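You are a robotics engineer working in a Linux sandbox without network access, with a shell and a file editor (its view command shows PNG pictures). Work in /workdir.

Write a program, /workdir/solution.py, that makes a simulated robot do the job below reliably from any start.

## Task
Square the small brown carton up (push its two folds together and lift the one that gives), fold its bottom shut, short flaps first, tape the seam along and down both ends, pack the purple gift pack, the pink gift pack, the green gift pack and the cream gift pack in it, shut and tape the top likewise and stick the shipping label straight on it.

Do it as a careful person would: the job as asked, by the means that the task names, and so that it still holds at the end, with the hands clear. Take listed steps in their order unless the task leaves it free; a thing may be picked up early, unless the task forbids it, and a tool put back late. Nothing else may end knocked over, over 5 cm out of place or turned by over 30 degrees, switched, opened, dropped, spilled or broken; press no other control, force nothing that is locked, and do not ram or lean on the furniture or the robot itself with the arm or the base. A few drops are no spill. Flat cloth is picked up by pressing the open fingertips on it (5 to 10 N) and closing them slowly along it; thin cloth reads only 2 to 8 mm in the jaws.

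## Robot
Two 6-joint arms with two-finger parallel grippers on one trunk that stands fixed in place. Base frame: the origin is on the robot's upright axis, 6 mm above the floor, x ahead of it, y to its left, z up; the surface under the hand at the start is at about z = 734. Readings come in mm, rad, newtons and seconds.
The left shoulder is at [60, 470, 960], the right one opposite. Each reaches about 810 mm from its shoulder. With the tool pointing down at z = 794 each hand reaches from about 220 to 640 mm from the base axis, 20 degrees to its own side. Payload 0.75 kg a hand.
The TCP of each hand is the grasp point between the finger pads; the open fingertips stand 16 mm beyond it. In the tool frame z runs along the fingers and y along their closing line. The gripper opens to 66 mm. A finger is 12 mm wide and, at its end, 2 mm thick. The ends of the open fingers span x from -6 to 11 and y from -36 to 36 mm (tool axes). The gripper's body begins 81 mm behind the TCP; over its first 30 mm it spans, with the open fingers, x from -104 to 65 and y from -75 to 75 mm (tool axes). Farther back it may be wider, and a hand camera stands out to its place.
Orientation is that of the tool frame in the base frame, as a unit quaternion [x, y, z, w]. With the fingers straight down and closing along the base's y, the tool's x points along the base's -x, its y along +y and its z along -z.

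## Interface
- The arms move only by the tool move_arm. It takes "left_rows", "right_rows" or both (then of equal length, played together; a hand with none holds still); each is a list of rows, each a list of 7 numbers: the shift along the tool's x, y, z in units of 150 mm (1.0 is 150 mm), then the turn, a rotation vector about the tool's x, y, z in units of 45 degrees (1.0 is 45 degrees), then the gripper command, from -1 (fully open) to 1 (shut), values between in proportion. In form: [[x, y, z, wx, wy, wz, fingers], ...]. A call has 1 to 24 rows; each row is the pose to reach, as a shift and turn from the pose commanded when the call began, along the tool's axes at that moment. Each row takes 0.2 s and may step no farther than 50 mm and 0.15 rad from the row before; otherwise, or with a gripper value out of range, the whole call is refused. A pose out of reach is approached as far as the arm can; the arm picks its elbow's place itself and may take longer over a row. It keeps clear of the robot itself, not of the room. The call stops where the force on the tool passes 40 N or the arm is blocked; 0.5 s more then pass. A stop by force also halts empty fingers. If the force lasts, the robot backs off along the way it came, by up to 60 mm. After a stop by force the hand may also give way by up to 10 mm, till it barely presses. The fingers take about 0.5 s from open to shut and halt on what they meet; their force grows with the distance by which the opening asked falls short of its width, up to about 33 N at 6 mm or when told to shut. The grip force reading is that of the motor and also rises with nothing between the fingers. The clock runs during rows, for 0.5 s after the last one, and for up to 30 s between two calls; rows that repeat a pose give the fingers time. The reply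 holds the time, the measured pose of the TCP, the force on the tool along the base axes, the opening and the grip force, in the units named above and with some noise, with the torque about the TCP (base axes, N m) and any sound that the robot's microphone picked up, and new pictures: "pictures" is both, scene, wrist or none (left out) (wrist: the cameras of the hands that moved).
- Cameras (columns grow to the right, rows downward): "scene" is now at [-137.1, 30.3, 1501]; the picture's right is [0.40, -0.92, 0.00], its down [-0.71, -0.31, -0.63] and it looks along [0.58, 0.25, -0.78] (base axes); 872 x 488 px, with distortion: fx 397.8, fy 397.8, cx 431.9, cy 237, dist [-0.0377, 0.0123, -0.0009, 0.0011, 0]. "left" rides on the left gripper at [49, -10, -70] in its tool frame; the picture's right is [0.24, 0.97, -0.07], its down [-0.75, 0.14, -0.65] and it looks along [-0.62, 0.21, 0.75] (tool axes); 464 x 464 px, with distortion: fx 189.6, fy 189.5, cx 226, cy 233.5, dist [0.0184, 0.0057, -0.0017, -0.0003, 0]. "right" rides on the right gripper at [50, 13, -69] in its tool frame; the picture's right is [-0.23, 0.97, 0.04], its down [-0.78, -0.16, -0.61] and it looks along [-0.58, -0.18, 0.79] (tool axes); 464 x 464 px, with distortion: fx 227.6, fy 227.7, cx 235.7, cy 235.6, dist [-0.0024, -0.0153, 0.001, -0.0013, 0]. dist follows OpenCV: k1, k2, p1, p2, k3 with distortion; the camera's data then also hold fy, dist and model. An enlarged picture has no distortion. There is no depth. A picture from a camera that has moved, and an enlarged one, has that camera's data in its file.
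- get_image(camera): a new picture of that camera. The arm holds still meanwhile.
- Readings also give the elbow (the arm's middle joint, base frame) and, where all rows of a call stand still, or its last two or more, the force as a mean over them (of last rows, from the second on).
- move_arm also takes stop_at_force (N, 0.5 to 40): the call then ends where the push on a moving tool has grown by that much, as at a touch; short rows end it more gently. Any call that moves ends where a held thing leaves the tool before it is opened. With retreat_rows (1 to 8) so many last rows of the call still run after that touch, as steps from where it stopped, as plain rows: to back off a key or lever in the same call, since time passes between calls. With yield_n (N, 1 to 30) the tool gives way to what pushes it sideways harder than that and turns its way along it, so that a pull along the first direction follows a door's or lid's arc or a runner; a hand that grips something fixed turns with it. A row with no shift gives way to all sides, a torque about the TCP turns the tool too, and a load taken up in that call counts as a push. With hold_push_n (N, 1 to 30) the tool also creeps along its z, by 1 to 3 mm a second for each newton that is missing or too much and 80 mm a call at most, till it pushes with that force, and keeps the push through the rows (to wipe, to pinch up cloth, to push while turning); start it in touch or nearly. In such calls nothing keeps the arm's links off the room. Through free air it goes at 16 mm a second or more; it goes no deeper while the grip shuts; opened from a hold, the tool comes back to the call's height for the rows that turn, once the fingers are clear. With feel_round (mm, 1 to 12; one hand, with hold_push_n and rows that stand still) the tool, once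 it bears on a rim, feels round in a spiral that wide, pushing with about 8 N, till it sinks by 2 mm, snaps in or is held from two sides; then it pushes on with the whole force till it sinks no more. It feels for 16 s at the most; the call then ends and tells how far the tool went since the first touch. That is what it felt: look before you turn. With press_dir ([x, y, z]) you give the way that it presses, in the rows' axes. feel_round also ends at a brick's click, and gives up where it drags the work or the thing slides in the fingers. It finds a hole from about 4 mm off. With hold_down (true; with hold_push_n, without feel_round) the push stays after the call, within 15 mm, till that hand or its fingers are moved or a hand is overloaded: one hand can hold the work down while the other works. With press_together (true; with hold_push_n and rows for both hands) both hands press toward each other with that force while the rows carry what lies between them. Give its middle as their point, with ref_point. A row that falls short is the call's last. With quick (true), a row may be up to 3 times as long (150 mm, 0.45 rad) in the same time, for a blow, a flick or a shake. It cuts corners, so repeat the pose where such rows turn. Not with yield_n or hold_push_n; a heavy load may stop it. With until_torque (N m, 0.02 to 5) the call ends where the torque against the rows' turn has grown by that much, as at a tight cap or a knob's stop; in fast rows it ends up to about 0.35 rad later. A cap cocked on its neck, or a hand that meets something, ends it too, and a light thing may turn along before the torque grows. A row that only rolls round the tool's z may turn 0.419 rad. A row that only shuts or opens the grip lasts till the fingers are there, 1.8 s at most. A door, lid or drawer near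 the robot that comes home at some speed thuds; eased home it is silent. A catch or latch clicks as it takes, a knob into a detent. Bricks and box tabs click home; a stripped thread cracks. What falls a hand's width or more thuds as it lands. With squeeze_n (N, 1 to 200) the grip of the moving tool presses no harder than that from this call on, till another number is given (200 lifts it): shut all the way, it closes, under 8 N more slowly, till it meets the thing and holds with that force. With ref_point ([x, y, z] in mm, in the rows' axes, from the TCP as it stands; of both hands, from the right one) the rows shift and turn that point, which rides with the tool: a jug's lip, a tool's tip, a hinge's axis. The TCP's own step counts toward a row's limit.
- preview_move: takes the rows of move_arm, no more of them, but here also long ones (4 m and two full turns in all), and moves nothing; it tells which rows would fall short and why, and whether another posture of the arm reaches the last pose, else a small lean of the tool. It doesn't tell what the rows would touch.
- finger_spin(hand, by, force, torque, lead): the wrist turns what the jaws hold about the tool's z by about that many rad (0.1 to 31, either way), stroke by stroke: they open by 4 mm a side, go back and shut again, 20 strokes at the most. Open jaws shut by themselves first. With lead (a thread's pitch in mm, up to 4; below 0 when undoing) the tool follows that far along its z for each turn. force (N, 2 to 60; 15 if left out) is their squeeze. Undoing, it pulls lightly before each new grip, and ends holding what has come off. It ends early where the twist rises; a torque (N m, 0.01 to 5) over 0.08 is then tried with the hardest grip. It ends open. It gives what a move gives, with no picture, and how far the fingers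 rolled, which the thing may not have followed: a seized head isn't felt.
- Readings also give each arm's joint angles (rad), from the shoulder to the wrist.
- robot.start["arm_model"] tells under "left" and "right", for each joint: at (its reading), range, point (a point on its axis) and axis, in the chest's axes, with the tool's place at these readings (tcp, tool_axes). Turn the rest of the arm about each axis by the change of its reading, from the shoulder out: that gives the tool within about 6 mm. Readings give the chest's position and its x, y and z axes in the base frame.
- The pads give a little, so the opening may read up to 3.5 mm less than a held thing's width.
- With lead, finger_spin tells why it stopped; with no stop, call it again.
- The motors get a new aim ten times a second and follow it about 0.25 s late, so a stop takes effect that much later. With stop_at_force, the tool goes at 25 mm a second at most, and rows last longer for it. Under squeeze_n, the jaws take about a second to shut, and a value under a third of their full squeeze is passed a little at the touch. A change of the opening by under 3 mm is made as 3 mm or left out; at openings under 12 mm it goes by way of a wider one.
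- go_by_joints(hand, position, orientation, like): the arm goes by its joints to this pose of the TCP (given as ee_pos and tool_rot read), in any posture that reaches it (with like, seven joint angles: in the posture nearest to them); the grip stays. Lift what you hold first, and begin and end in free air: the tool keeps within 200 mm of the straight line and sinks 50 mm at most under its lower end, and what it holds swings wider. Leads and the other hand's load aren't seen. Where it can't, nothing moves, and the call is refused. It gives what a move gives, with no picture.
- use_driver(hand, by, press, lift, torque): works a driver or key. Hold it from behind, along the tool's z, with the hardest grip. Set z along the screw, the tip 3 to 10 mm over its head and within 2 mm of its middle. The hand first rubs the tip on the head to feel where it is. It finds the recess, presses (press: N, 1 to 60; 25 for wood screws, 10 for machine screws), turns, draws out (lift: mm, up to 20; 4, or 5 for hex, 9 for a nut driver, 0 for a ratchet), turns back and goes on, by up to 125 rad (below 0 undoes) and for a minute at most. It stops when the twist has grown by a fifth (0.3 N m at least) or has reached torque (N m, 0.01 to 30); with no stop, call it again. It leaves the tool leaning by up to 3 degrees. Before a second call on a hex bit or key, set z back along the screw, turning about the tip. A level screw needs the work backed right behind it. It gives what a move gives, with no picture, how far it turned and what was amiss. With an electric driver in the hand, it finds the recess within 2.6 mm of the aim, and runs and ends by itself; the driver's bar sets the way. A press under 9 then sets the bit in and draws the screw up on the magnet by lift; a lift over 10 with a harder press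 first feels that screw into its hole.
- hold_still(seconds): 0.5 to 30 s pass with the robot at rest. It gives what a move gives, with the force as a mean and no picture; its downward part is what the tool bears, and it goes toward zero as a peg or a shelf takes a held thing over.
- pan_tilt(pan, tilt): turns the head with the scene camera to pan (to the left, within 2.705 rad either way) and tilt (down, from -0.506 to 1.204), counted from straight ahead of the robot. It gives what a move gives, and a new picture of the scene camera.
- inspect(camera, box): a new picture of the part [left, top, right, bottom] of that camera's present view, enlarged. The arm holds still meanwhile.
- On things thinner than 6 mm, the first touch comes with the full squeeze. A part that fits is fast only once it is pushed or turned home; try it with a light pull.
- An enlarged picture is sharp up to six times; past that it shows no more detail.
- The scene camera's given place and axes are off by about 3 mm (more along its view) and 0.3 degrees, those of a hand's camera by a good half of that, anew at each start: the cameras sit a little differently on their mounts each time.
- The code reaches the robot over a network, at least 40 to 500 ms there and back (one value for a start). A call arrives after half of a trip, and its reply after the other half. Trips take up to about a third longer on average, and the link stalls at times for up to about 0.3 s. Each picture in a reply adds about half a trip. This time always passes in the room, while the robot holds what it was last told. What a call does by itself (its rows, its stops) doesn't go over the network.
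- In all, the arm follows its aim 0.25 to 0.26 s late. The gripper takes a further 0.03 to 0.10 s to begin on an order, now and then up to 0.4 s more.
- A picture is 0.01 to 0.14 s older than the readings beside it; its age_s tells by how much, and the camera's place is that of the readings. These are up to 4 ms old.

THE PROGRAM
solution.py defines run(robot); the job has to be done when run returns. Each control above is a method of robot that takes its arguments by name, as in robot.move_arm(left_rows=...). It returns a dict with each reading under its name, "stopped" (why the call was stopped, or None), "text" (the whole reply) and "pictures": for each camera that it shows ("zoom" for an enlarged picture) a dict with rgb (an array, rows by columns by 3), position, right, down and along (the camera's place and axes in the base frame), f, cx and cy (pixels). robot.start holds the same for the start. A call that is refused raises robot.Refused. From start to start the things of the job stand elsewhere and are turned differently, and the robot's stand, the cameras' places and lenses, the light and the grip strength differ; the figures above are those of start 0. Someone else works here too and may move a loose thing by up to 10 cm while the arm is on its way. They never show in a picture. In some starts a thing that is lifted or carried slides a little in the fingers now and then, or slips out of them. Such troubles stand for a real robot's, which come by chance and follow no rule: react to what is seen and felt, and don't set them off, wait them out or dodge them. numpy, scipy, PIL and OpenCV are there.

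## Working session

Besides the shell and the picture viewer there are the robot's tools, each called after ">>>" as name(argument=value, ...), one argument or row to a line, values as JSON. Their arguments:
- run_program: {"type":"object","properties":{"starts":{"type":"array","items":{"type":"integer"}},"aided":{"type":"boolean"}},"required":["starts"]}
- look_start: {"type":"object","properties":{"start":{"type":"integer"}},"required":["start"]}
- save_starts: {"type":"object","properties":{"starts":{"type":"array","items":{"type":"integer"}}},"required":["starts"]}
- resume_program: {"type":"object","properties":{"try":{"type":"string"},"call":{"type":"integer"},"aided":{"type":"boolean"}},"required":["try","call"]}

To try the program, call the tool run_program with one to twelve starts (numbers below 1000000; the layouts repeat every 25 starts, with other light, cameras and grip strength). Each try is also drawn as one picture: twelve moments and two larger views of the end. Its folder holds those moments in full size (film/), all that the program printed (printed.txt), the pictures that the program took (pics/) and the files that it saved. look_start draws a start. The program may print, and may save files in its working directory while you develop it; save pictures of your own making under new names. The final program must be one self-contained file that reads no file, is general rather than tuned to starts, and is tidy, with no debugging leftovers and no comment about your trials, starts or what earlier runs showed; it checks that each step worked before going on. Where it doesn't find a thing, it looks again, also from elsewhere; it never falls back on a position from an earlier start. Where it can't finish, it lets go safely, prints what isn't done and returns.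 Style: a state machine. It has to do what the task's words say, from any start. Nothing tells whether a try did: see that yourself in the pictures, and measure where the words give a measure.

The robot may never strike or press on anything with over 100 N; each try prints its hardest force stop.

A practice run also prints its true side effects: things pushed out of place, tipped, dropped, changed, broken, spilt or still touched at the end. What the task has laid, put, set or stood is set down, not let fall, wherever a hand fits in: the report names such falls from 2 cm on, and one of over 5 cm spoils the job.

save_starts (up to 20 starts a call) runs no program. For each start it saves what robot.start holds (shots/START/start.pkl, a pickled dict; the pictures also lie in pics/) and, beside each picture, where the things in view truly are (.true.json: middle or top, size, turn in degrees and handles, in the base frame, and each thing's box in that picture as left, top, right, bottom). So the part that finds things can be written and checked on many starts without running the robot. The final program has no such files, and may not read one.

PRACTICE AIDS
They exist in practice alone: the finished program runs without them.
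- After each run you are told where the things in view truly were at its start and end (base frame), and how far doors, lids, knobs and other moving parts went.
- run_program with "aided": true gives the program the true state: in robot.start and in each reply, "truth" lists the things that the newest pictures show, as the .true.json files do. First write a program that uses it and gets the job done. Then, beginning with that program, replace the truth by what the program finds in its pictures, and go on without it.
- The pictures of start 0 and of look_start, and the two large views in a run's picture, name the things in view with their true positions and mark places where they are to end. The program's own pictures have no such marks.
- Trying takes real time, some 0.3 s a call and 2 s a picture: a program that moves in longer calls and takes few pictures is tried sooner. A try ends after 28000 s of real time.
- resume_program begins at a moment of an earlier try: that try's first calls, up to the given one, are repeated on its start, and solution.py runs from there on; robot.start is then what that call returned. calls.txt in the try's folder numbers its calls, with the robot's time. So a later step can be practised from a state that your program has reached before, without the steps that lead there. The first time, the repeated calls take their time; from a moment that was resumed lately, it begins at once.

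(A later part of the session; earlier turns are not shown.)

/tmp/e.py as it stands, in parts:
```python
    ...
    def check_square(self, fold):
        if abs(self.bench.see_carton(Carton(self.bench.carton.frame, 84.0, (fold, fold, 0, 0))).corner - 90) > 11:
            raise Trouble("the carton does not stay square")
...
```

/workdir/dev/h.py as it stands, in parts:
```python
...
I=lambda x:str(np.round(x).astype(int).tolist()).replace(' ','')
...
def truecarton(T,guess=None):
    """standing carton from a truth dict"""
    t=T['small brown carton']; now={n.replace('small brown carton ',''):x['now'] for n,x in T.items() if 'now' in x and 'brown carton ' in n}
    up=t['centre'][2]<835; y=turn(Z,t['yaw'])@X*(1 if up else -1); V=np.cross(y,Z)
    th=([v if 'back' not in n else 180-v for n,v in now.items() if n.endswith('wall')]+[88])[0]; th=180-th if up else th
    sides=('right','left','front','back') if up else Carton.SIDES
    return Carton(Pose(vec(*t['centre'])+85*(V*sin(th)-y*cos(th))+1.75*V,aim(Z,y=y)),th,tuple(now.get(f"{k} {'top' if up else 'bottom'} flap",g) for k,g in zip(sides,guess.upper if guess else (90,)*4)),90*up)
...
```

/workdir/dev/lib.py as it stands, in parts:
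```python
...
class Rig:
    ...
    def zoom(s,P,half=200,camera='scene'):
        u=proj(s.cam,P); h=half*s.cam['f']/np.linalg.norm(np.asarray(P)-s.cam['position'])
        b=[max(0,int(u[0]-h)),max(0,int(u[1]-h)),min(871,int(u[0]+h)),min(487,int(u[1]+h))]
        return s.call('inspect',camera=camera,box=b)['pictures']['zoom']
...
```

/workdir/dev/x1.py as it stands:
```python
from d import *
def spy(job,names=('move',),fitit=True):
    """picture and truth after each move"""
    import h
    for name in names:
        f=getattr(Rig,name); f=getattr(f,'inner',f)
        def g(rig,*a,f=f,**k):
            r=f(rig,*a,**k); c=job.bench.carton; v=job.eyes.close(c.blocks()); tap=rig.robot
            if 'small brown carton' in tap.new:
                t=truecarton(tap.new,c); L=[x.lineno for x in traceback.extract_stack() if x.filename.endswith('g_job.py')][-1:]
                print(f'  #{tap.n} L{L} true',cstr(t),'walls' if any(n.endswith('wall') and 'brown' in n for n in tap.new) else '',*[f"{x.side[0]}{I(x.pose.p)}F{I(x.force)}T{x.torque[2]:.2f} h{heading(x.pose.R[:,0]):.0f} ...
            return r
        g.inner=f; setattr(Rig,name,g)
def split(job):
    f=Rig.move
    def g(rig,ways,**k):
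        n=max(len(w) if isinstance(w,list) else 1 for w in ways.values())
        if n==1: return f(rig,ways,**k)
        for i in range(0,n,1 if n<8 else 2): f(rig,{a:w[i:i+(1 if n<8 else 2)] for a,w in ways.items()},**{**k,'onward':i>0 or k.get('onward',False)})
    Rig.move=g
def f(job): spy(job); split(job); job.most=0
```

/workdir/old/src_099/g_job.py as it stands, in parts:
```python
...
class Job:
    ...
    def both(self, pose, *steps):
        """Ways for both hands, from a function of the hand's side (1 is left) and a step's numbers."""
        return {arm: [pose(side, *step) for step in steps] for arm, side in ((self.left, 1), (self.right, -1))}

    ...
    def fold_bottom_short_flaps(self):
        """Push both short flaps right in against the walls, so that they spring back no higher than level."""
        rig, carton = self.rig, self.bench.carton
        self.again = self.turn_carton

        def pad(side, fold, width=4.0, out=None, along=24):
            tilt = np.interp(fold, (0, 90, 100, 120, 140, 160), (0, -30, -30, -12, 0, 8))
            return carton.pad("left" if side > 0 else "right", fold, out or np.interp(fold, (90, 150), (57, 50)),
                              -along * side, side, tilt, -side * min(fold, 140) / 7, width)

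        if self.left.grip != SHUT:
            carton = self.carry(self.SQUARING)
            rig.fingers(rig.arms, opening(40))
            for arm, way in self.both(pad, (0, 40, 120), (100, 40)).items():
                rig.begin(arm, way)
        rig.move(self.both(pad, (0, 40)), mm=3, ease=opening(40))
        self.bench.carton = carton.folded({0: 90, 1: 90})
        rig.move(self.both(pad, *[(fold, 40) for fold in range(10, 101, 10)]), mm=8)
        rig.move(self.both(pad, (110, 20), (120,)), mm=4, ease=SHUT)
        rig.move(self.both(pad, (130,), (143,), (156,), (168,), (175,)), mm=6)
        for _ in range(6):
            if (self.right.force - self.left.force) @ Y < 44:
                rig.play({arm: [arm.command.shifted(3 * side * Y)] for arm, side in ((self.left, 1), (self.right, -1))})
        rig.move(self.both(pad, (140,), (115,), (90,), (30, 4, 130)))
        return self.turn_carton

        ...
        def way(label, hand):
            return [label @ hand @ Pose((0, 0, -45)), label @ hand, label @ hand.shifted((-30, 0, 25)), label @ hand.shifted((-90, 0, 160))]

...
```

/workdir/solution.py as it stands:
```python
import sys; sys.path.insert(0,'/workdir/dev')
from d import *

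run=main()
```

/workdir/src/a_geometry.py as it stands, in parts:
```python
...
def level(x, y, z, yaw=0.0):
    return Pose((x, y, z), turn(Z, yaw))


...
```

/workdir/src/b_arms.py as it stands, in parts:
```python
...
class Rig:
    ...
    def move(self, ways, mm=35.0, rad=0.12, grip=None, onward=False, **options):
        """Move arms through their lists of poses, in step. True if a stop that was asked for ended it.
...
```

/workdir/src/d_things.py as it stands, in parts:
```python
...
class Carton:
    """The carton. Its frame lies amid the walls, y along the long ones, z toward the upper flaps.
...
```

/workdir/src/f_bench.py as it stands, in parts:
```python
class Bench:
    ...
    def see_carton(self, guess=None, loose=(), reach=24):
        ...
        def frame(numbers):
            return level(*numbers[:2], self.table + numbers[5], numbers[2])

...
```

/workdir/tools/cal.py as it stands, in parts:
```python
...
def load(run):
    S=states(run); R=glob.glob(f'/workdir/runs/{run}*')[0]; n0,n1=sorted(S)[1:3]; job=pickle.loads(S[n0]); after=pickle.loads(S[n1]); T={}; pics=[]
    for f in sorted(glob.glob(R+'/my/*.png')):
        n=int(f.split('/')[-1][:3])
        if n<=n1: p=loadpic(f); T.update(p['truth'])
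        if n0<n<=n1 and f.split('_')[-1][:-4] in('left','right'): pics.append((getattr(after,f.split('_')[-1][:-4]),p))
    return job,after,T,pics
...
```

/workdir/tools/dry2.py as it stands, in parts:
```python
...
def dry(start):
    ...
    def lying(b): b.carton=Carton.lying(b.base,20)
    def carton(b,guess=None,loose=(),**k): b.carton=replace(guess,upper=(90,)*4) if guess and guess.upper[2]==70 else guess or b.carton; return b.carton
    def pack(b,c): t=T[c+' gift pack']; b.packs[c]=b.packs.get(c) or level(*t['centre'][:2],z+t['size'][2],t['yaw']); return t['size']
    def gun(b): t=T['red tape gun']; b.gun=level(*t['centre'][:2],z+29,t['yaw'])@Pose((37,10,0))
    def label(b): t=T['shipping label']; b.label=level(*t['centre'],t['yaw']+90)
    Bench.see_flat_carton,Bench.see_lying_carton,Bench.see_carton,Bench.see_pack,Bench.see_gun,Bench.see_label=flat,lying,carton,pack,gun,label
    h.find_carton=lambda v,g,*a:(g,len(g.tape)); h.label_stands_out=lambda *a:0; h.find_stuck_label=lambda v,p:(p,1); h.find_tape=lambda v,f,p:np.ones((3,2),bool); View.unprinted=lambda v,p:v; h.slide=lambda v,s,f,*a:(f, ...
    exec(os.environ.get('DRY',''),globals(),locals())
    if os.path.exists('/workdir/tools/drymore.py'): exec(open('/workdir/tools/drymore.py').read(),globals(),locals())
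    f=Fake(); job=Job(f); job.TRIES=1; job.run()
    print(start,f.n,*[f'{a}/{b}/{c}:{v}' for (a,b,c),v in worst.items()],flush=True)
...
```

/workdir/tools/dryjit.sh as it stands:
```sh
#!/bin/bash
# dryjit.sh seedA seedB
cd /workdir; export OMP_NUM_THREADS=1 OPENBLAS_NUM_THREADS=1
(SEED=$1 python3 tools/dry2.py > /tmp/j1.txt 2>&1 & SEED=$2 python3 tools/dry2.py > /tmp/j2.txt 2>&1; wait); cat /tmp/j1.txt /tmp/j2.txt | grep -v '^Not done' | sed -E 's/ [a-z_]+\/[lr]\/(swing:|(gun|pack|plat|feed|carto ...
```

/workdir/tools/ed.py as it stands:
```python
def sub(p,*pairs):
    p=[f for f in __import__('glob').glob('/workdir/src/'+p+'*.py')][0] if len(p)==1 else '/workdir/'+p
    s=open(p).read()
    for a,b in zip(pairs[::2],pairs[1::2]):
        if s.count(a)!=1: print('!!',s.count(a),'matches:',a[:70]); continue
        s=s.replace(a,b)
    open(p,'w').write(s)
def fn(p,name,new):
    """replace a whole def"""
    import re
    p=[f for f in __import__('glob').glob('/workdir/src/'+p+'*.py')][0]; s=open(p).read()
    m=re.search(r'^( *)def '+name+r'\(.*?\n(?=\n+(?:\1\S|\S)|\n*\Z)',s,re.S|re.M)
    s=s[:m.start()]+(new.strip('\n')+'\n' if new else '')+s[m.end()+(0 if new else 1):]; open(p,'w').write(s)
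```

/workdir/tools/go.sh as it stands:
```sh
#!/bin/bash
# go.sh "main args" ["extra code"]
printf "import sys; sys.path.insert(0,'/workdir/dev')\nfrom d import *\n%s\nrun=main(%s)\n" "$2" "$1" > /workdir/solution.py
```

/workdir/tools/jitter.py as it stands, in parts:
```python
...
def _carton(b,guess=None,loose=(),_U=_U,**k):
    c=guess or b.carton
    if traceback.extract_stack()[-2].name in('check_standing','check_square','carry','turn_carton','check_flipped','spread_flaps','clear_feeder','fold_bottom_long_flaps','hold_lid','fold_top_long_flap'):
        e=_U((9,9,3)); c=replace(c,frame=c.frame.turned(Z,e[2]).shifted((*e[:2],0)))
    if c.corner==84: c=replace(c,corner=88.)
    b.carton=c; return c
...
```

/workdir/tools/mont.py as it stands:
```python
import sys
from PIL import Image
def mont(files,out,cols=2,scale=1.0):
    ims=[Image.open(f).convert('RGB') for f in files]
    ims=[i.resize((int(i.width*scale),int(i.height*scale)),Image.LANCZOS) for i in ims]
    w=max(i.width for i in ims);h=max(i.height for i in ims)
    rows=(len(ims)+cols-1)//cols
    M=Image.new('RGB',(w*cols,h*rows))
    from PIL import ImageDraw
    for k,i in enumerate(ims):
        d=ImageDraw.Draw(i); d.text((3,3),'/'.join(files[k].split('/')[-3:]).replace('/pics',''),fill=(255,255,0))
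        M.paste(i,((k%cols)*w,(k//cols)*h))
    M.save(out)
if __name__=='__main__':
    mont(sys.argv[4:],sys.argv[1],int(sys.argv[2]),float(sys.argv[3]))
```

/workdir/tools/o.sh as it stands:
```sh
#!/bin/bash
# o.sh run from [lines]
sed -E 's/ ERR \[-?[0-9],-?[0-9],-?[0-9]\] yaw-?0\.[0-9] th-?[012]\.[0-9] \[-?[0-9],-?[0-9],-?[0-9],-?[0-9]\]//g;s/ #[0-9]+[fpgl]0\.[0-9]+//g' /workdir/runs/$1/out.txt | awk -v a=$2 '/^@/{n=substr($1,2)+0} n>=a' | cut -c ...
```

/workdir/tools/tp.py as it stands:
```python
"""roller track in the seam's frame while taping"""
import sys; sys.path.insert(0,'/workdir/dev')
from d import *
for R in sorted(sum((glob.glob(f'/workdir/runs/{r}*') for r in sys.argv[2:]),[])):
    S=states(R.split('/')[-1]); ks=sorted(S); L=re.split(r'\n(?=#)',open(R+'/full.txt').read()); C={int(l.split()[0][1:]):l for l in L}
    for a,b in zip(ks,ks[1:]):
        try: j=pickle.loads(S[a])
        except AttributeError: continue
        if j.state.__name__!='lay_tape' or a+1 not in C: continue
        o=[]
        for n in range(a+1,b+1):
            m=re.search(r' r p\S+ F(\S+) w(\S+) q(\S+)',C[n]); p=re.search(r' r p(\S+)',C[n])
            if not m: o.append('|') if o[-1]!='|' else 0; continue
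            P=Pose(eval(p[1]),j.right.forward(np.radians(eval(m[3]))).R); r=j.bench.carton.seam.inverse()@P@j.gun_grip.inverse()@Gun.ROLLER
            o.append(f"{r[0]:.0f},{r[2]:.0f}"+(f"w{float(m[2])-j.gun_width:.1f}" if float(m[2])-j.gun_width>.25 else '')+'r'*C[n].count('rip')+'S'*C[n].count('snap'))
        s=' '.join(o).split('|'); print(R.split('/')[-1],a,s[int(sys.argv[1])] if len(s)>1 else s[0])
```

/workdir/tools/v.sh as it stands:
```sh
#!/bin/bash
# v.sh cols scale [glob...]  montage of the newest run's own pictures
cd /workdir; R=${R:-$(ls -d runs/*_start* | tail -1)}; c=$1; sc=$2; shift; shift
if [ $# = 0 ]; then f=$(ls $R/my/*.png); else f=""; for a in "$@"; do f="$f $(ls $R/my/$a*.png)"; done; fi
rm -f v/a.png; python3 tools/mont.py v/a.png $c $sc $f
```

>>> run_program(
  starts=[4,6,9,10,11],
  aided=true,
)

```text
start 4: the program ran to its end; ended at 455 s after 230 calls; force stops 0; side effects: none; picture: runs/102_start4/film.png
truly, at the start (base frame, mm): small brown carton middle [349.0, 58.0, 746.0], turned -74.0 degrees; purple gift pack middle [294.0, 342.0, 760.0], turned -81.0 degrees; small brown carton inside top [306.0, 46.0, 833.0], turned -74.0 degrees; pink gift pack middle [384.0, 307.0, 760.0], turned -93.0 degrees; green gift pack middle [513.0, 172.0, 760.0], turned -79.0 degrees; cream gift pack middle [592.0, 333.0, 760.0], turned -57.0 degrees; shipping label middle [596.0, -272.0, 819.0], turned -73.0 degrees; small brown carton front bottom flap middle [259.0, 32.0, 746.0], turned to 0.0 degrees (shut 90.0, open 0.0); small brown carton left bottom flap middle [253.0, 67.0, 753.0], turned to 0.0 degrees (shut 90.0, open 0.0); small brown carton back bottom flap middle [306.0, -131.0, 756.0], turned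 to 0.0 degrees (shut 90.0, open 0.0); small brown carton left wall middle [339.0, 92.0, 753.0], turned to 2.0 degrees (shut 90.0, open 0.0); small brown carton back wall middle [396.0, -105.0, 756.0], turned to 178.0 degrees (shut 90.0, open 0.0); small brown carton front top flap middle [439.0, 84.0, 746.0], turned to 0.0 degrees (shut 90.0, open 0.0); small brown carton left top flap middle [425.0, 117.0, 753.0], turned to 0.0 degrees (shut 90.0, open 0.0); small brown carton back top flap middle [486.0, -79.0, 756.0], turned to 0.0 degrees (shut 90.0, open 0.0); red tape gun middle [354.0, -353.0, 773.0], turned 61.0 degrees
truly, at the end (base frame, mm): small brown carton middle [307.0, 46.0, 881.0], turned -81.0 degrees; purple gift pack middle [294.0, 345.0, 760.0], turned -82.0 degrees; small brown carton inside top [393.0, 59.0, 925.0], turned -81.0 degrees; pink gift pack middle [517.0, 480.0, 760.0], turned 90.0 degrees; green gift pack middle [404.0, 470.0, 760.0], turned 91.0 degrees; cream gift pack middle [592.0, 333.0, 760.0], turned -57.0 degrees; shipping label middle [596.0, -272.0, 819.0], turned -73.0 degrees; red tape gun middle [354.0, -353.0, 773.0], turned 61.0 degrees; small brown carton left bottom flap middle [373.0, 146.0, 971.0], turned to 1.5 degrees (shut 90.0, open 0.0); small brown carton left wall middle [373.0, 147.0, 881.0], turned to 67.8 degrees (shut 90.0, open 0.0); small brown carton right bottom flap middle [410.0, -93.0, 971.0], turned to 0.6 degrees (shut 90.0, open 0.0); white liner pad middle [401.0, -710.0, 758.0], turned -90.0 degrees; small brown carton front bottom flap middle [306.0, 46.0, 974.0], turned to -1.4 degrees (shut 90.0, open 0.0); small brown carton right wall middle [410.0, -94.0, 881.0], turned to 67.8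 degrees (shut 90.0, open 0.0); small brown carton left top flap middle [373.0, 147.0, 791.0], turned to 0.1 degrees (shut 90.0, open 0.0)
truly, parts that move: small brown carton front bottom flap turns from 90 (shut) to 0 (open) degrees: 0 at the start, -1.4 to 0.1 on the way, -1.4 at the end; small brown carton left bottom flap turns from 90 (shut) to 0 (open) degrees: 0 at the start, -1.2 to 12.1 on the way, 1.5 at the end; small brown carton back bottom flap turns from 90 (shut) to 0 (open) degrees: 0 at the start, -1.6 to 0.1 on the way, -1.5 at the end; small brown carton left wall turns from 90 (shut) to 0 (open) degrees: 2 at the start, 2 to 105.1 on the way, 67.8 at the end; small brown carton back wall turns from 90 (shut) to 0 (open) degrees: 178 at the start, 74.9 to 178 on the way, 112.2 at the end; small brown carton front top flap turns from 90 (shut) to 0 (open) degrees: 0 at the start, 0 to 0.8 on the way, 0.8 at the end; small brown carton left top flap turns from 90 (shut) to 0 (open) degrees: 0 at the start, 0 to 0.1 on the way, 0.1 at the end; small brown carton back top flap turns from 90 (shut) to 0 (open) degrees: 0 at the start, 0 to 0.2 on the way, 0.2 at the end

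start 6: the program ran to its end; ended at 473 s after 273 calls; force stops 0; side effects: none; picture: runs/102_start6/film.png
truly, at the start (base frame, mm): small brown carton middle [354.0, 74.0, 749.0], turned -92.0 degrees; purple gift pack middle [530.0, 365.0, 766.0], turned -71.0 degrees; small brown carton inside top [309.0, 76.0, 836.0], turned -92.0 degrees; pink gift pack middle [256.0, 331.0, 766.0], turned -67.0 degrees; green gift pack middle [412.0, 406.0, 766.0], turned 58.0 degrees; cream gift pack middle [561.0, 96.0, 766.0], turned -92.0 degrees; shipping label middle [582.0, -240.0, 822.0], turned -92.0 degrees; small brown carton back wall middle [347.0, -95.0, 759.0], turned to 178.0 degrees (shut 90.0, open 0.0); small brown carton back top flap middle [441.0, -99.0, 759.0], turned to 0.0 degrees (shut 90.0, open 0.0); small brown carton back bottom flap middle [253.0, -92.0, 759.0], turned to 0.0 degrees (shut 90.0, open 0.0); small brown carton left wall middle [355.0, 109.0, 756.0], turned to 2.0 degrees (shut 90.0, open 0.0); small brown carton front top flap middle [448.0, 71.0, 749.0], turned to 0.0 degrees (shut 90.0, open 0.0); small brown carton front bottom flap middle [260.0, 78.0, 749.0], turned to 0.0 degrees (shut 90.0, open 0.0); small brown carton left top flap middle [445.0, 106.0, 756.0], turned to 0.0 degrees (shut 90.0, open 0.0); small brown carton left bottom flap middle [265.0, 113.0, 756.0], turned to 0.0 degrees (shut 90.0, open 0.0); label feeder middle [608.0, -241.0, 785.0], turned -92.0 degrees
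truly, at the end (base frame, mm): small brown carton middle [288.0, 21.0, 884.0], turned -86.0 degrees; purple gift pack middle [530.0, 365.0, 766.0], turned -71.0 degrees; small brown carton inside top [375.0, 27.0, 928.0], turned -86.0 degrees; pink gift pack middle [256.0, 331.0, 766.0], turned -67.0 degrees; green gift pack middle [412.0, 406.0, 766.0], turned 58.0 degrees; cream gift pack middle [285.0, 490.0, 766.0], turned 90.0 degrees; shipping label middle [582.0, -240.0, 822.0], turned -92.0 degrees; red tape gun middle [370.0, -389.0, 776.0], turned 68.0 degrees; small brown carton left bottom flap middle [367.0, 141.0, 974.0], turned to 0.1 degrees (shut 90.0, open 0.0); small brown carton left wall middle [367.0, 141.0, 884.0], turned to 85.0 degrees (shut 90.0, open 0.0); small brown carton right bottom flap middle [383.0, -102.0, 974.0], turned to 0.4 degrees (shut 90.0, open 0.0); white liner pad middle [424.0, -694.0, 760.0], turned -86.0 degrees; small brown carton right wall middle [383.0, -102.0, 884.0], turned to 85.0 degrees (shut 90.0, open 0.0); small brown carton left top flap middle [367.0, 141.0, 794.0], turned to 0.1 degrees (shut 90.0, open 0.0)
truly, parts that move: small brown carton back wall turns from 90 (shut) to 0 (open) degrees: 178 at the start, 71.3 to 178 on the way, 95 at the end; small brown carton back top flap turns from 90 (shut) to 0 (open) degrees: 0 at the start, 0 to 1.2 on the way, 1.2 at the end; small brown carton back bottom flap turns from 90 (shut) to 0 (open) degrees: 0 at the start, -2.3 to 0.1 on the way, -1.4 at the end; small brown carton left wall turns from 90 (shut) to 0 (open) degrees: 2 at the start, 2 to 108.7 on the way, 85 at the end; small brown carton front top flap turns from 90 (shut) to 0 (open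) degrees: 0 at the start, -0.1 to 1.2 on the way, 0.8 at the end; small brown carton front bottom flap turns from 90 (shut) to 0 (open) degrees: 0 at the start, -1.9 to 0.5 on the way, -1.3 at the end; small brown carton left top flap turns from 90 (shut) to 0 (open) degrees: 0 at the start, 0 to 0.1 on the way, 0.1 at the end; small brown carton left bottom flap turns from 90 (shut) to 0 (open) degrees: 0 at the start, -0.1 to 12.3 on the way, 0.1 at the end

start 9: the program ran to its end; ended at 1022 s after 506 calls; force stops 0; side effects: none; picture: runs/102_start9/film.png
truly, at the start (base frame, mm): small brown carton middle [338.0, 129.0, 751.0], turned -91.0 degrees; purple gift pack middle [581.0, 419.0, 769.0], turned -73.0 degrees; small brown carton inside top [294.0, 130.0, 838.0], turned -91.0 degrees; pink gift pack middle [378.0, 424.0, 769.0], turned -78.0 degrees; green gift pack middle [467.0, 422.0, 769.0], turned -95.0 degrees; cream gift pack middle [271.0, 407.0, 769.0], turned 70.0 degrees; shipping label middle [648.0, -127.0, 825.0], turned -83.0 degrees; small brown carton back bottom flap middle [241.0, -39.0, 761.0], turned to 0.0 degrees (shut 90.0, open 0.0); small brown carton back wall middle [335.0, -41.0, 761.0], turned to 178.0 degrees (shut 90.0, open 0.0); small brown carton front bottom flap middle [244.0, 131.0, 751.0], turned to 0.0 degrees (shut 90.0, open 0.0); small brown carton left bottom flap middle [249.0, 166.0, 758.0], turned to 0.0 degrees (shut 90.0, open 0.0); small brown carton left wall middle [339.0, 164.0, 758.0], turned to 2.0 degrees (shut 90.0, open 0.0); small brown carton back top flap middle [429.0, -43.0, 761.0], turned to 0.0 degrees (shut 90.0, open 0.0); small brown carton front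 top flap middle [432.0, 127.0, 751.0], turned to 0.0 degrees (shut 90.0, open 0.0); small brown carton left top flap middle [429.0, 162.0, 758.0], turned to 0.0 degrees (shut 90.0, open 0.0); pink ribbon reel middle [669.0, 466.0, 761.0], turned -130.0 degrees
truly, at the end (base frame, mm): small brown carton middle [397.0, -4.0, 802.0], turned -174.0 degrees; purple gift pack middle [328.0, 76.0, 776.0], turned -85.0 degrees; small brown carton inside top [389.0, 82.0, 757.0], turned -174.0 degrees; pink gift pack middle [391.0, 82.0, 772.0], turned -85.0 degrees; green gift pack middle [320.0, 75.0, 813.0], turned -84.0 degrees; cream gift pack middle [380.0, 93.0, 810.0], turned 95.0 degrees; shipping label middle [393.0, 42.0, 855.0], turned -85.0 degrees; red tape gun middle [440.0, -342.0, 779.0], turned 9.0 degrees; small brown carton back wall middle [381.0, 168.0, 802.0], turned to 90.1 degrees (shut 90.0, open 0.0); small brown carton back top flap middle [385.0, 125.0, 853.0], turned to 89.9 degrees (shut 90.0, open 0.0); white liner pad middle [528.0, -600.0, 763.0], turned -82.0 degrees
truly, parts that move: small brown carton back bottom flap turns from 90 (shut) to 0 (open) degrees: 0 at the start, -5.5 to 90.1 on the way, 90 at the end; small brown carton back wall turns from 90 (shut) to 0 (open) degrees: 178 at the start, 68.4 to 178 on the way, 90.1 at the end; small brown carton front bottom flap turns from 90 (shut) to 0 (open) degrees: 0 at the start, -5.5 to 90.4 on the way, 90 at the end; small brown carton left bottom flap turns from 90 (shut) to 0 (open) degrees: 0 at the start, -2.5 to 160 on the way, 89.7 at the end; small brown carton left wall turns from 90 (shut) to 0 (open) degrees: 2 at the start, 2 to 111.6 on the way, 89.9 at the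 end; small brown carton back top flap turns from 90 (shut) to 0 (open) degrees: 0 at the start, -48.6 to 90 on the way, 89.9 at the end; small brown carton front top flap turns from 90 (shut) to 0 (open) degrees: 0 at the start, -47.9 to 90.3 on the way, 90.1 at the end; small brown carton left top flap turns from 90 (shut) to 0 (open) degrees: 0 at the start, 0 to 160.1 on the way, 89.8 at the end

start 10: the program ran to its end; ended at 425 s after 236 calls; force stops 0; side effects: none; picture: runs/102_start10/film.png
truly, at the start (base frame, mm): small brown carton middle [459.0, 102.0, 746.0], turned -90.0 degrees; purple gift pack middle [666.0, 204.0, 762.0], turned -91.0 degrees; small brown carton inside top [415.0, 101.0, 833.0], turned -90.0 degrees; pink gift pack middle [570.0, 388.0, 762.0], turned -126.0 degrees; green gift pack middle [426.0, 408.0, 762.0], turned -95.0 degrees; cream gift pack middle [287.0, 374.0, 762.0], turned -97.0 degrees; shipping label middle [648.0, -204.0, 819.0], turned -91.0 degrees; small brown carton back bottom flap middle [367.0, -69.0, 756.0], turned to 0.0 degrees (shut 90.0, open 0.0); small brown carton back wall middle [461.0, -68.0, 756.0], turned to 178.0 degrees (shut 90.0, open 0.0); small brown carton front bottom flap middle [366.0, 101.0, 746.0], turned to 0.0 degrees (shut 90.0, open 0.0); small brown carton left bottom flap middle [369.0, 136.0, 753.0], turned to 0.0 degrees (shut 90.0, open 0.0); small brown carton back top flap middle [555.0, -67.0, 756.0], turned to 0.0 degrees (shut 90.0, open 0.0); red tape gun middle [430.0, -260.0, 773.0], turned -1.0 degrees; small brown carton left wall middle [459.0, 137.0, 753.0], turned to 2.0 degrees (shut 90.0, open 0.0); small brown carton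 front top flap middle [553.0, 102.0, 746.0], turned to 0.0 degrees (shut 90.0, open 0.0); small brown carton left top flap middle [549.0, 137.0, 753.0], turned to 0.0 degrees (shut 90.0, open 0.0)
truly, at the end (base frame, mm): small brown carton middle [286.0, 9.0, 881.0], turned -88.0 degrees; purple gift pack middle [666.0, 204.0, 762.0], turned -91.0 degrees; small brown carton inside top [373.0, 11.0, 925.0], turned -88.0 degrees; pink gift pack middle [570.0, 388.0, 762.0], turned -126.0 degrees; green gift pack middle [426.0, 408.0, 762.0], turned -95.0 degrees; cream gift pack middle [287.0, 374.0, 762.0], turned -97.0 degrees; shipping label middle [648.0, -204.0, 819.0], turned -91.0 degrees; small brown carton left bottom flap middle [370.0, 132.0, 971.0], turned to -0.5 degrees (shut 90.0, open 0.0); small brown carton right bottom flap middle [376.0, -112.0, 971.0], turned to 0.4 degrees (shut 90.0, open 0.0); small brown carton left wall middle [370.0, 131.0, 881.0], turned to 89.1 degrees (shut 90.0, open 0.0); red tape gun middle [430.0, -260.0, 773.0], turned -1.0 degrees; white liner pad middle [475.0, -635.0, 758.0], turned -88.0 degrees; small brown carton right wall middle [376.0, -112.0, 881.0], turned to 89.1 degrees (shut 90.0, open 0.0)
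truly, parts that move: small brown carton back bottom flap turns from 90 (shut) to 0 (open) degrees: 0 at the start, 0 to 0.4 on the way, 0.4 at the end; small brown carton back wall turns from 90 (shut) to 0 (open) degrees: 178 at the start, 80.9 to 178 on the way, 90.9 at the end; small brown carton front bottom flap turns from 90 (shut) to 0 (open) degrees: 0 at the start, 0 to 0.1 on the way, 0 at the end; small brown carton left bottom flap turns from 90 (shut) to 0 (open) degrees: 0 at the start, -0.8 to 0.8 on the way, -0.5 at the end; small brown carton back top flap turns from 90 (shut) to 0 (open) degrees: 0 at the start, 0 to 0.2 on the way, 0.1 at the end; small brown carton left wall turns from 90 (shut) to 0 (open) degrees: 2 at the start, 2 to 99.1 on the way, 89.1 at the end; small brown carton front top flap turns from 90 (shut) to 0 (open) degrees: 0 at the start, 0 to 0.7 on the way, 0.6 at the end; small brown carton left top flap turns from 90 (shut) to 0 (open) degrees: 0 at the start, 0 to 0.1 on the way, 0.1 at the end

start 11: the program ran to its end; ended at 580 s after 259 calls; force stops 0; side effects: none; picture: runs/102_start11/film.png
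truly, at the start (base frame, mm): small brown carton middle [387.0, 170.0, 746.0], turned -61.0 degrees; purple gift pack middle [467.0, 467.0, 763.0], turned 86.0 degrees; small brown carton inside top [347.0, 149.0, 833.0], turned -61.0 degrees; pink gift pack middle [399.0, 444.0, 763.0], turned -90.0 degrees; green gift pack middle [555.0, 512.0, 763.0], turned -95.0 degrees; cream gift pack middle [280.0, 416.0, 763.0], turned -89.0 degrees; shipping label middle [622.0, -161.0, 820.0], turned -95.0 degrees; small brown carton back bottom flap middle [386.0, -24.0, 756.0], turned to 0.0 degrees (shut 90.0, open 0.0); small brown carton back wall middle [468.0, 21.0, 756.0], turned to 178.0 degrees (shut 90.0, open 0.0); small brown carton front bottom flap middle [304.0, 125.0, 746.0], turned to 0.0 degrees (shut 90.0, open 0.0); small brown carton left bottom flap middle [291.0, 158.0, 753.0], turned to 0.0 degrees (shut 90.0, open 0.0); small brown carton left wall middle [370.0, 201.0, 753.0], turned to 2.0 degrees (shut 90.0, open 0.0); small brown carton back top flap middle [550.0, 66.0, 756.0], turned to 0.0 degrees (shut 90.0, open 0.0); small brown carton front top flap middle [469.0, 215.0, 746.0], turned to 0.0 degrees (shut 90.0, open 0.0); small brown carton left top flap middle [449.0, 244.0, 753.0], turned to 0.0 degrees (shut 90.0, open 0.0); red tape gun middle [392.0, -271.0, 774.0], turned -13.0 degrees
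truly, at the end (base frame, mm): small brown carton middle [289.0, 9.0, 881.0], turned -87.0 degrees; purple gift pack middle [467.0, 467.0, 763.0], turned 86.0 degrees; small brown carton inside top [376.0, 14.0, 926.0], turned -87.0 degrees; pink gift pack middle [399.0, 444.0, 763.0], turned -90.0 degrees; green gift pack middle [555.0, 512.0, 763.0], turned -95.0 degrees; cream gift pack middle [280.0, 416.0, 763.0], turned -89.0 degrees; shipping label middle [622.0, -161.0, 820.0], turned -95.0 degrees; small brown carton left bottom flap middle [370.0, 134.0, 971.0], turned to -0.7 degrees (shut 90.0, open 0.0); red tape gun middle [392.0, -271.0, 774.0], turned -13.0 degrees; small brown carton right bottom flap middle [382.0, -111.0, 971.0], turned to -0.8 degrees (shut 90.0, open 0.0); small brown carton left wall middle [370.0, 133.0, 881.0], turned to 88.4 degrees (shut 90.0, open 0.0); white liner pad middle [480.0, -590.0, 757.0], turned -85.0 degrees; small brown carton right wall middle [382.0, -110.0, 881.0], turned to 88.4 degrees (shut 90.0, open 0.0); grey tray blank fourth wall middle [428.0, -735.0, 753.0], turned to 24.5 degrees (shut 90.0, open 0.0)
truly, parts that move: small brown carton back bottom flap turns from 90 (shut) to 0 (open) degrees: 0 at the start, -0.5 to 0.4 on the way, -0.4 at the end; small brown carton back wall turns from 90 (shut) to 0 (open) degrees: 178 at the start, 68.6 to 178 on the way, 91.6 at the end; small brown carton front bottom flap turns from 90 (shut) to 0 (open) degrees: 0 at the start, -0.3 to 0.1 on the way, -0.3 at the end; small brown carton left bottom flap turns from 90 (shut) to 0 (open) degrees: 0 at the start, -1.1 to 11.9 on the way, -0.7 at the end; small brown carton left wall turns from 90 (shut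) to 0 (open) degrees: 2 at the start, 2 to 111.4 on the way, 88.4 at the end; small brown carton back top flap turns from 90 (shut) to 0 (open) degrees: 0 at the start, -0.1 to 0.1 on the way, -0 at the end; small brown carton front top flap turns from 90 (shut) to 0 (open) degrees: 0 at the start, 0 to 0.7 on the way, 0.6 at the end; small brown carton left top flap turns from 90 (shut) to 0 (open) degrees: 0 at the start, 0 to 0.1 on the way, 0 at the end
```

```bash
cd /workdir; for s in 4 6 10 11 9; do echo == $s; grep -E "square|fold_bottom_short|check_standing" runs/102_start$s/out.txt | head -8 | cut -c1-200; done
```

```text
== 4
@154 check_standing F4 4s #156C0.67th14
square_carton: the carton does not stay square
@156 square_carton F13 4s #161C0.74th14 #168C0.63th83
@174 check_standing F0 5s #175C0.65th83
@175 square_carton F14 5s #179C0.67th83 #185C0.60th86 ERR [-3,22,1] yaw0.0 th14.2 [3,-1,0,0]
fold_bottom_short_flaps: the carton does not stay square
@185 fold_bottom_short_flaps F12 2s #187C0.64th73
@193 check_standing F0 5s #194C0.54th68
== 6
@182 check_standing F4 3s #184C0.73th15
square_carton: the carton does not stay square
@184 square_carton F15 4s #189C0.82th15 #196C0.54th79 ERR [9,-16,-1] yaw-3.7 th-8.0 [-2,2,-1,-3]
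@202 check_standing F0 5s #203C0.71th79
@203 square_carton F12 5s #207C0.69th79 #213C0.65th83 ERR [6,21,-1] yaw0.0 th15.6 [2,-1,0,0]
fold_bottom_short_flaps: the carton does not stay square
@213 fold_bottom_short_flaps F14 2s #215C0.70th71
@221 check_standing F0 4s #222C0.53th65 ERR [10,10,-1] yaw-0.3 th8.4 [11,12,0,0]
== 10
@148 check_standing F3 3s #150C0.70th15
square_carton: the carton does not stay square
@150 square_carton F15 4s #155C0.75th15 #162C0.72th84 ERR [4,-14,2] yaw0.1 th-11.3 [-1,1,0,-5]
@168 check_standing F0 5s #169C0.69th84
square_carton: the carton does not stay square
@169 square_carton F12 5s #173C0.74th84 #179C0.66th84 ERR [5,-15,2] yaw0.4 th-12.2 [-1,1,0,-5]
@185 check_standing F0 5s #186C0.67th84
square_carton: the carton does not stay square
== 11
@152 check_standing F4 3s #154C0.72th14
square_carton: the carton does not stay square
@154 square_carton F15 4s #159C0.76th14 #166C0.66th83 ERR [2,-13,1] yaw-0.4 th-10.4 [0,0,0,-4]
@172 check_standing F0 5s #173C0.72th83
square_carton: the carton does not stay square
@173 square_carton F12 5s #177C0.75th83 #183C0.65th84 ERR [2,-14,0] yaw-0.5 th-10.4 [0,0,0,-4]
@189 check_standing F0 5s #190C0.74th84
@190 square_carton F11 5s #194C0.76th84 #200C0.63th85
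== 9
@117 check_standing F4 3s #119C0.67th14
@119 square_carton F14 4s #124C0.72th14 #131C0.63th82
@131 fold_bottom_short_flaps F27 2s #133C0.65th82
```

```bash
cd /workdir && R=runs/102_start10 tools/v.sh 2 0.7 162_ 169_; python3 - <<'E'
import sys; sys.path.insert(0,'/workdir/dev')
from d import *
for s in (4,6,10,11,9):
    o=[]
    for p in sorted(glob.glob(f'runs/102_start{s}/my/*zoom.json')):
        c=json.load(open(p))
        if c['state'] in('square_carton','fold_bottom_short_flaps') and 'small brown carton' in c['truth']:
            t=truecarton(c['truth'],Carton(level(380,10,880,0))); o.append(f"{c['state'][0]}{I(t.frame.p[:2])}y{t.frame.yaw:.0f}th{t.corner:.0f}")
    print(s,*o)
E
```

```text
4 s[373,70]y-2th14 s[381,8]y4th83 s[381,8]y4th83 s[378,13]y3th86 f[388,42]y5th73 s[391,27]y9th68 s[391,27]y9th68 s[391,27]y9th68 s[391,27]y9th68
6 s[378,34]y-8th15 s[373,19]y11th79 s[373,19]y11th79 s[374,14]y4th83 f[387,43]y8th71 s[389,29]y12th65 s[389,29]y12th65 s[389,29]y12th65 s[375,20]y3th84 s[375,20]y3th84 s[375,20]y4th85
10 s[362,60]y1th15 s[375,9]y4th84 s[375,9]y4th84 s[375,10]y4th84 s[375,10]y4th84 s[375,9]y3th87 s[375,9]y3th87 s[374,8]y2th88 s[374,8]y2th88 s[373,11]y2th89
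11 s[374,69]y-10th14 s[376,8]y4th83 s[376,8]y4th83 s[376,12]y4th84 s[376,12]y4th84 s[376,12]y3th85 f[378,4]y4th78 s[383,-20]y8th74 s[377,8]y3th88 s[377,8]y3th88 s[374,15]y2th87 s[374,15]y2th87 s[376,11]y3th88
9 s[365,34]y-3th14 s[382,8]y5th82 f[385,9]y6th82
```

View /workdir/v/a.png

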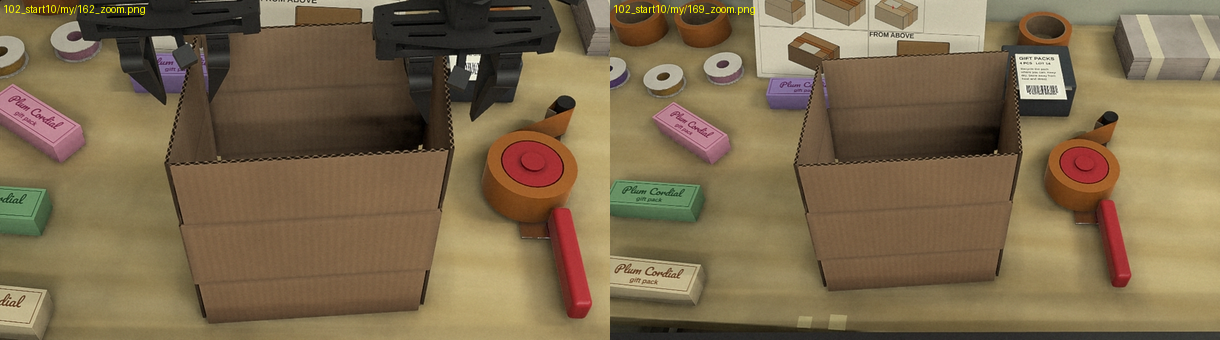

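```bash
cd /workdir && python3 - <<'E'
import sys; sys.path.insert(0,'/workdir/tools')
from ed import *
fn('g','check_square','')
sub('g','(1, 95, 67), (1, 132, 67), (1, 94, 67), (1, 94, 53)]','(1, 95, 67), (1, 138, 67), (1, 96, 67), (1, 96, 53)]',
'''        rig.move({arm: way[3:] for arm, way in ways.items()}, mm=12)
''','''        for part in (slice(3, 7), slice(7, 8), slice(8, 9)):
            rig.move({arm: way[part] for arm, way in ways.items()}, mm=12, rad=0.09)
''','''        self.check_square(0)
''','''        bench.see_carton(Carton(there.frame))
''','''        rig, carton = self.rig, self.bench.carton

        def pad(side, fold, width=4.0, out=None):''','''        rig, carton = self.rig, self.bench.carton
        self.again = self.turn_carton

        def pad(side, fold, width=4.0, out=None):''',
'''        if max(carton.upper[:2]) < 25:
            self.again = self.check_standing
            rig.move(self.both(pad, *[(fold, 40) for fold in range(-10, 21, 10)]), mm=6)
            self.check_square(15)
            self.again = self.turn_carton
        else:
            self.again = self.turn_carton
''','''        if max(carton.upper[:2]) > 25:
''','(20, 40, 120), (100, 40)','(-10, 40, 120), (100, 40)','range(30, 101, 10)','range(-10, 101, 10)','-24 * side, side, tilt,','3 - 24 * side, side, tilt,')
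E
tools/dryjit.sh 1 2; cat >> dev/x1.py <<'E'
def g(job): spy(job); job.most=0
E
tools/go.sh "resume=('102_start4',156),until='fold_bottom_long_flaps',hook=g" "from x1 import *"; tools/o.sh 102_start9 131 40 | cut -c1-190; python3 tools/tp.py 0 102_start9;  python3 tools/tp.py 1 102_start9
```

```text
@131 fold_bottom_short_flaps F27 2s #133C0.65th82
@140 turn_carton F15 3s #143C0.61[102,99,-2,-3] #151C0.63[102,101,-2,0]
@151 fold_bottom_long_flaps F10 1s #163C0.69[102,100,89,44]
@163 hold_lid F16 1s #175C0.64[90,90,90,92]
   #181 swing
@175 take_gun F16 1s #176C0.65 #179S0.80 #183S0.85[3,2,1] #189H0.85[0,-1,-2][-1,1,-1]rollerErr[-1,1,2]
@189 lay_tape F16 0s
   #219 swing
@218 put_gun_back F16 0s
   #229 swing
@226 check_gun_back F7 1s #232S0.81[0,4,1]
@232 check_tape F12 1s #233C0.61 #233C0.51[90,89,27,63] ERR [0,5,1] yaw-0.2 th0.3 [0,0,-63,0] #234C0.64 #234T========= #235C0.65 #235T=# #239T=#
   #245 swing
   #248 swing
@241 flip_carton F29 1s #242C0.64
   #258 swing
   #261 swing
@256 check_flipped F9 0s #263C0.70
@263 spread_flaps F13 1s #264C0.69[-1,1,-1,1] #276C0.69[-1,0,-30,-28]
@276 pack_gift F11 2s #277C0.73 #282S0.49[-1,15,1] #287C0.72 #289H0.75[-10,-2,-4][2,1,0][0,3,-4] #295S0.81[2,5,1]
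@297 pack_gift F12 2s #298C0.71 #303S0.52[0,13,0] #308C0.72 #310H0.79[-6,-1,-5][0,1,0][1,6,-2] #316S0.81[2,7,5]
@319 pack_gift F10 2s #320C0.69 #325S0.46[4,13,0] #330C0.69 #332H0.81[-7,0,-4][0,1,0][1,5,-2] #338S0.86[2,6,2]
@340 pack_gift F13 2s #341C0.69 #346S0.79[3,9,-1] #351C0.67 #353H0.51[-13,-1,-4][0,-6,-1][-3,-5,6] #357S0.80[3,9,5]
@360 fold_top_short_flaps F17 1s #361C0.67[-1,1,-30,-27] #374C0.68[102,84,-30,-28]
@378 fold_top_long_flap F18 0s #389C0.58[91,90,89,-27]
@389 hold_lid F18 1s #403C0.71[90,90,88,90]
   #409 swing
@403 take_gun F17 1s #404C0.71 #407S0.79 #411S0.85[3,1,1] #417H0.86[0,-1,-3][0,1,-1]rollerErr[3,2,1]
@417 lay_tape F18 0s
@445 put_gun_back F17 0s
   #455 swing
@452 check_gun_back F5 1s #458S0.78[0,4,1]
@458 check_tape F10 1s #459C0.72 #459C0.28[90,90,48,51] ERR [-5,-13,3] yaw0.1 th-1.8 [0,0,0,0] #460C0.71 #460T========= #461C0.68 #461T=# #465T=#
@467 clear_feeder F19 1s #468C0.70 #472C0.63 #479C0.72
@479 take_label F8 0s #481S0.68[-1,3,1] #484S0.71[-2,3,-3] #490X-0.04
@490 stick_label F10 1s #491C0.66 #493C0.60
@504 check_label F0 0s #505C0.65 #506S0.84[0,5,1] #506X0.73 #506X0.84[0,0,0]yaw-0.4
@506 END []
102_start9 189 157,-62 130,-57 128,-57w0.3 123,-57w0.6 121,-13w0.6r 103,11rr 85,8r 50,9rr 
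102_start9 417 155,-64 131,-57r 124,-56w0.3 122,-57w0.6rS 121,-14w0.6rrS 103,9r 85,6r 52,6rr 
102_start9 189  -42,6rrr -115,6w0.3rrrr -152,-10 -139,-15 -132,-10w0.6r -128,-5w1.2 -124,-4w1.5 -122,-39w1.9r -121,-43w1.9 -121,-41w1.9 -125,-42w1.9 -124,-39w1.9 -182,13w1.9 -110,67w0.6S -105,69w0.6
102_start9 417  -41,5rrr -118,0rrrr -150,-9 -138,-16 -133,-10w0.3r -128,-4w0.9 -126,-4w1.2 -122,-6w1.5 -119,-40w1.9rrS -119,-45w1.9 -119,-44w1.9S -181,13w1.9 -111,65w0.6 -101,68w0.6
```

>>> resume_program(
  try="102_start4",
  call=156,
  aided=true,
)

```text
start 4: the program ran to its end; ended at 311 s after 44 calls; force stops 0; side effects: none; picture: runs/103_start4/film.png
truly, at the start (base frame, mm): small brown carton middle [349.0, 58.0, 746.0], turned -74.0 degrees; purple gift pack middle [294.0, 342.0, 760.0], turned -81.0 degrees; small brown carton inside top [306.0, 46.0, 833.0], turned -74.0 degrees; pink gift pack middle [384.0, 307.0, 760.0], turned -93.0 degrees; green gift pack middle [513.0, 172.0, 760.0], turned -79.0 degrees; cream gift pack middle [592.0, 333.0, 760.0], turned -57.0 degrees; shipping label middle [596.0, -272.0, 819.0], turned -73.0 degrees; small brown carton front bottom flap middle [259.0, 32.0, 746.0], turned to 0.0 degrees (shut 90.0, open 0.0); small brown carton left bottom flap middle [253.0, 67.0, 753.0], turned to 0.0 degrees (shut 90.0, open 0.0); small brown carton back bottom flap middle [306.0, -131.0, 756.0], turned to 0.0 degrees (shut 90.0, open 0.0); small brown carton left wall middle [339.0, 92.0, 753.0], turned to 2.0 degrees (shut 90.0, open 0.0); small brown carton back wall middle [396.0, -105.0, 756.0], turned to 178.0 degrees (shut 90.0, open 0.0); small brown carton front top flap middle [439.0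, 84.0, 746.0], turned to 0.0 degrees (shut 90.0, open 0.0); small brown carton left top flap middle [425.0, 117.0, 753.0], turned to 0.0 degrees (shut 90.0, open 0.0); small brown carton back top flap middle [486.0, -79.0, 756.0], turned to 0.0 degrees (shut 90.0, open 0.0); red tape gun middle [354.0, -353.0, 773.0], turned 61.0 degrees
truly, at the end (base frame, mm): small brown carton middle [357.0, -103.0, 881.0], turned -26.0 degrees; purple gift pack middle [294.0, 345.0, 760.0], turned -82.0 degrees; small brown carton inside top [395.0, -25.0, 925.0], turned -26.0 degrees; pink gift pack middle [517.0, 480.0, 760.0], turned 90.0 degrees; green gift pack middle [404.0, 470.0, 760.0], turned 91.0 degrees; cream gift pack middle [592.0, 333.0, 760.0], turned -57.0 degrees; shipping label middle [596.0, -272.0, 819.0], turned -73.0 degrees; small brown carton back bottom flap middle [439.0, 50.0, 974.0], turned to 0.3 degrees (shut 90.0, open 0.0); small brown carton back wall middle [439.0, 50.0, 881.0], turned to 92.3 degrees (shut 90.0, open 0.0); small brown carton left bottom flap middle [326.0, 7.0, 923.0], turned to 96.0 degrees (shut 90.0, open 0.0); small brown carton left wall middle [288.0, 27.0, 881.0], turned to 87.7 degrees (shut 90.0, open 0.0); small brown carton right bottom flap middle [469.0, -60.0, 923.0], turned to 96.1 degrees (shut 90.0, open 0.0); red tape gun middle [354.0, -353.0, 773.0], turned 61.0 degrees; small brown carton back top flap middle [439.0, 50.0, 787.0], turned to -0.2 degrees (shut 90.0, open 0.0); small brown carton front bottom flap middle [357.0, -103.0, 974.0], turned to -0.1 degrees (shut 90.0, open 0.0); small brown carton left top flap middle [288.0, 27.0, 791.0], turned to 0.1 degrees (shut 90.0, open 0.0)
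truly, parts that move: small brown carton front bottom flap turns from 90 (shut) to 0 (open) degrees: 0 at the start, -0.1 to 0.1 on the way, -0.1 at the end; small brown carton left bottom flap turns from 90 (shut) to 0 (open) degrees: 0 at the start, -0.7 to 162.1 on the way, 96 at the end; small brown carton back bottom flap turns from 90 (shut) to 0 (open) degrees: 0 at the start, 0 to 0.3 on the way, 0.3 at the end; small brown carton left wall turns from 90 (shut) to 0 (open) degrees: 2 at the start, 2 to 135 on the way, 87.7 at the end; small brown carton back wall turns from 90 (shut) to 0 (open) degrees: 178 at the start, 45 to 178 on the way, 92.3 at the end; small brown carton front top flap turns from 90 (shut) to 0 (open) degrees: 0 at the start, 0 to 0.2 on the way, 0.2 at the end; small brown carton left top flap turns from 90 (shut) to 0 (open) degrees: 0 at the start, 0 to 0.1 on the way, 0.1 at the end; small brown carton back top flap turns from 90 (shut) to 0 (open) degrees: 0 at the start, -0.2 to 0.4 on the way, -0.2 at the end
```

```bash
cd /workdir && cut -c1-170 runs/103*/out.txt | sed 's/walls//'
```

```text
  #163 L[319] true [373,70,881] yaw-2.0 th14.5 [0,0,0,0]  l[380,180,1044]F[1,-1,3]T-0.01 h103 r[364,-38,1040]F[7,10,4]T-0.01 h103
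  #165 L[320] true [375,71,881] yaw-2.0 th17.1 [0,0,0,0]  l[380,181,1006]F[0,0,2]T-0.03 h103 r[364,-38,1004]F[6,10,2]T-0.03 h103
  #169 L[325] true [382,7,892] yaw1.0 th135.0 [1,-1,0,0]  l[385,137,1014]F[5,-9,3]T-0.25 h-133 r[375,-118,1019]F[0,0,-3]T-0.29 h-133
  #171 L[325] true [380,10,893] yaw0.0 th95.4 [-1,0,0,0]  l[389,133,1017]F[-6,4,-3]T-0.02 h-174 r[371,-111,1016]F[8,9,2]T0.03 h-174
  #173 L[325] true [382,10,881] yaw0.0 th95.4 [0,0,0,0]  l[392,133,1005]F[1,-1,8]T-0.04 h-174 r[372,-111,1005]F[5,5,11]T0.00 h-174
@156 square_carton F13 2s #161C0.72th14 #175C0.69
  #178 L[349] true [384,4,881] yaw1.0 th87.8 [90,83,0,0]  l[395,60,957]F[3,-3,3]T0.02 h-173 r[408,-46,963]F[4,5,4]T0.02 h172
  #180 L[350] true [384,7,881] yaw2.0 th87.7 [110,105,0,0]  l[393,76,929]F[-3,3,2]T0.02 h-177 r[405,-62,931]F[-3,-3,3]T0.01 h175
  #182 L[351] true [384,5,881] yaw1.0 th87.2 [161,160,0,0]  l[393,107,901]F[5,-14,1]T0.20 h176 r[403,-94,903]F[5,15,0]T-0.18 h-178
  #186 L[355] true [384,8,881] yaw0.0 th87.7 [96,96,0,0]  l[397,64,1062]F[-6,8,-4]T0.00 h-180 r[409,-53,1062]F[-7,-7,-4]T0.03 h178
@175 fold_bottom_short_flaps F23 0s
  #193 L[368] true [384,8,881] yaw0.0 th87.7 [96,96,0,0]  l[470,43,1003]F[0,0,-1]T0.07 h89 r[282,-470,1078]F[5,1,3]T-0.03 h180
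  #196 L[372] true [398,-27,881] yaw64.0 th87.7 [96,96,0,0]  l[401,68,1002]F[4,-4,2]T-0.18 h154 r[282,-470,1078]F[4,1,3]T-0.02 h180
  #199 L[374] true [398,-27,881] yaw64.0 th87.7 [96,96,0,0]  l[400,219,1083]F[6,-4,4]T0.04 h155 r[282,-470,1078]F[4,0,3]T-0.02 h180
@186 turn_carton F13 1s #189C0.69[97,97,0,-1] #200C0.68[96,96,0,0]
@200 END ['shut and tape its bottom']
```

```bash
cd /workdir && sed -i 's/(1, 138, 67)/(1, 136, 67)/' src/g_job.py && tools/go.sh ""; R=runs/102_start9 tools/v.sh 2 0.8 235_ 239_ 461_ 465_
```

```text
(no output)
```

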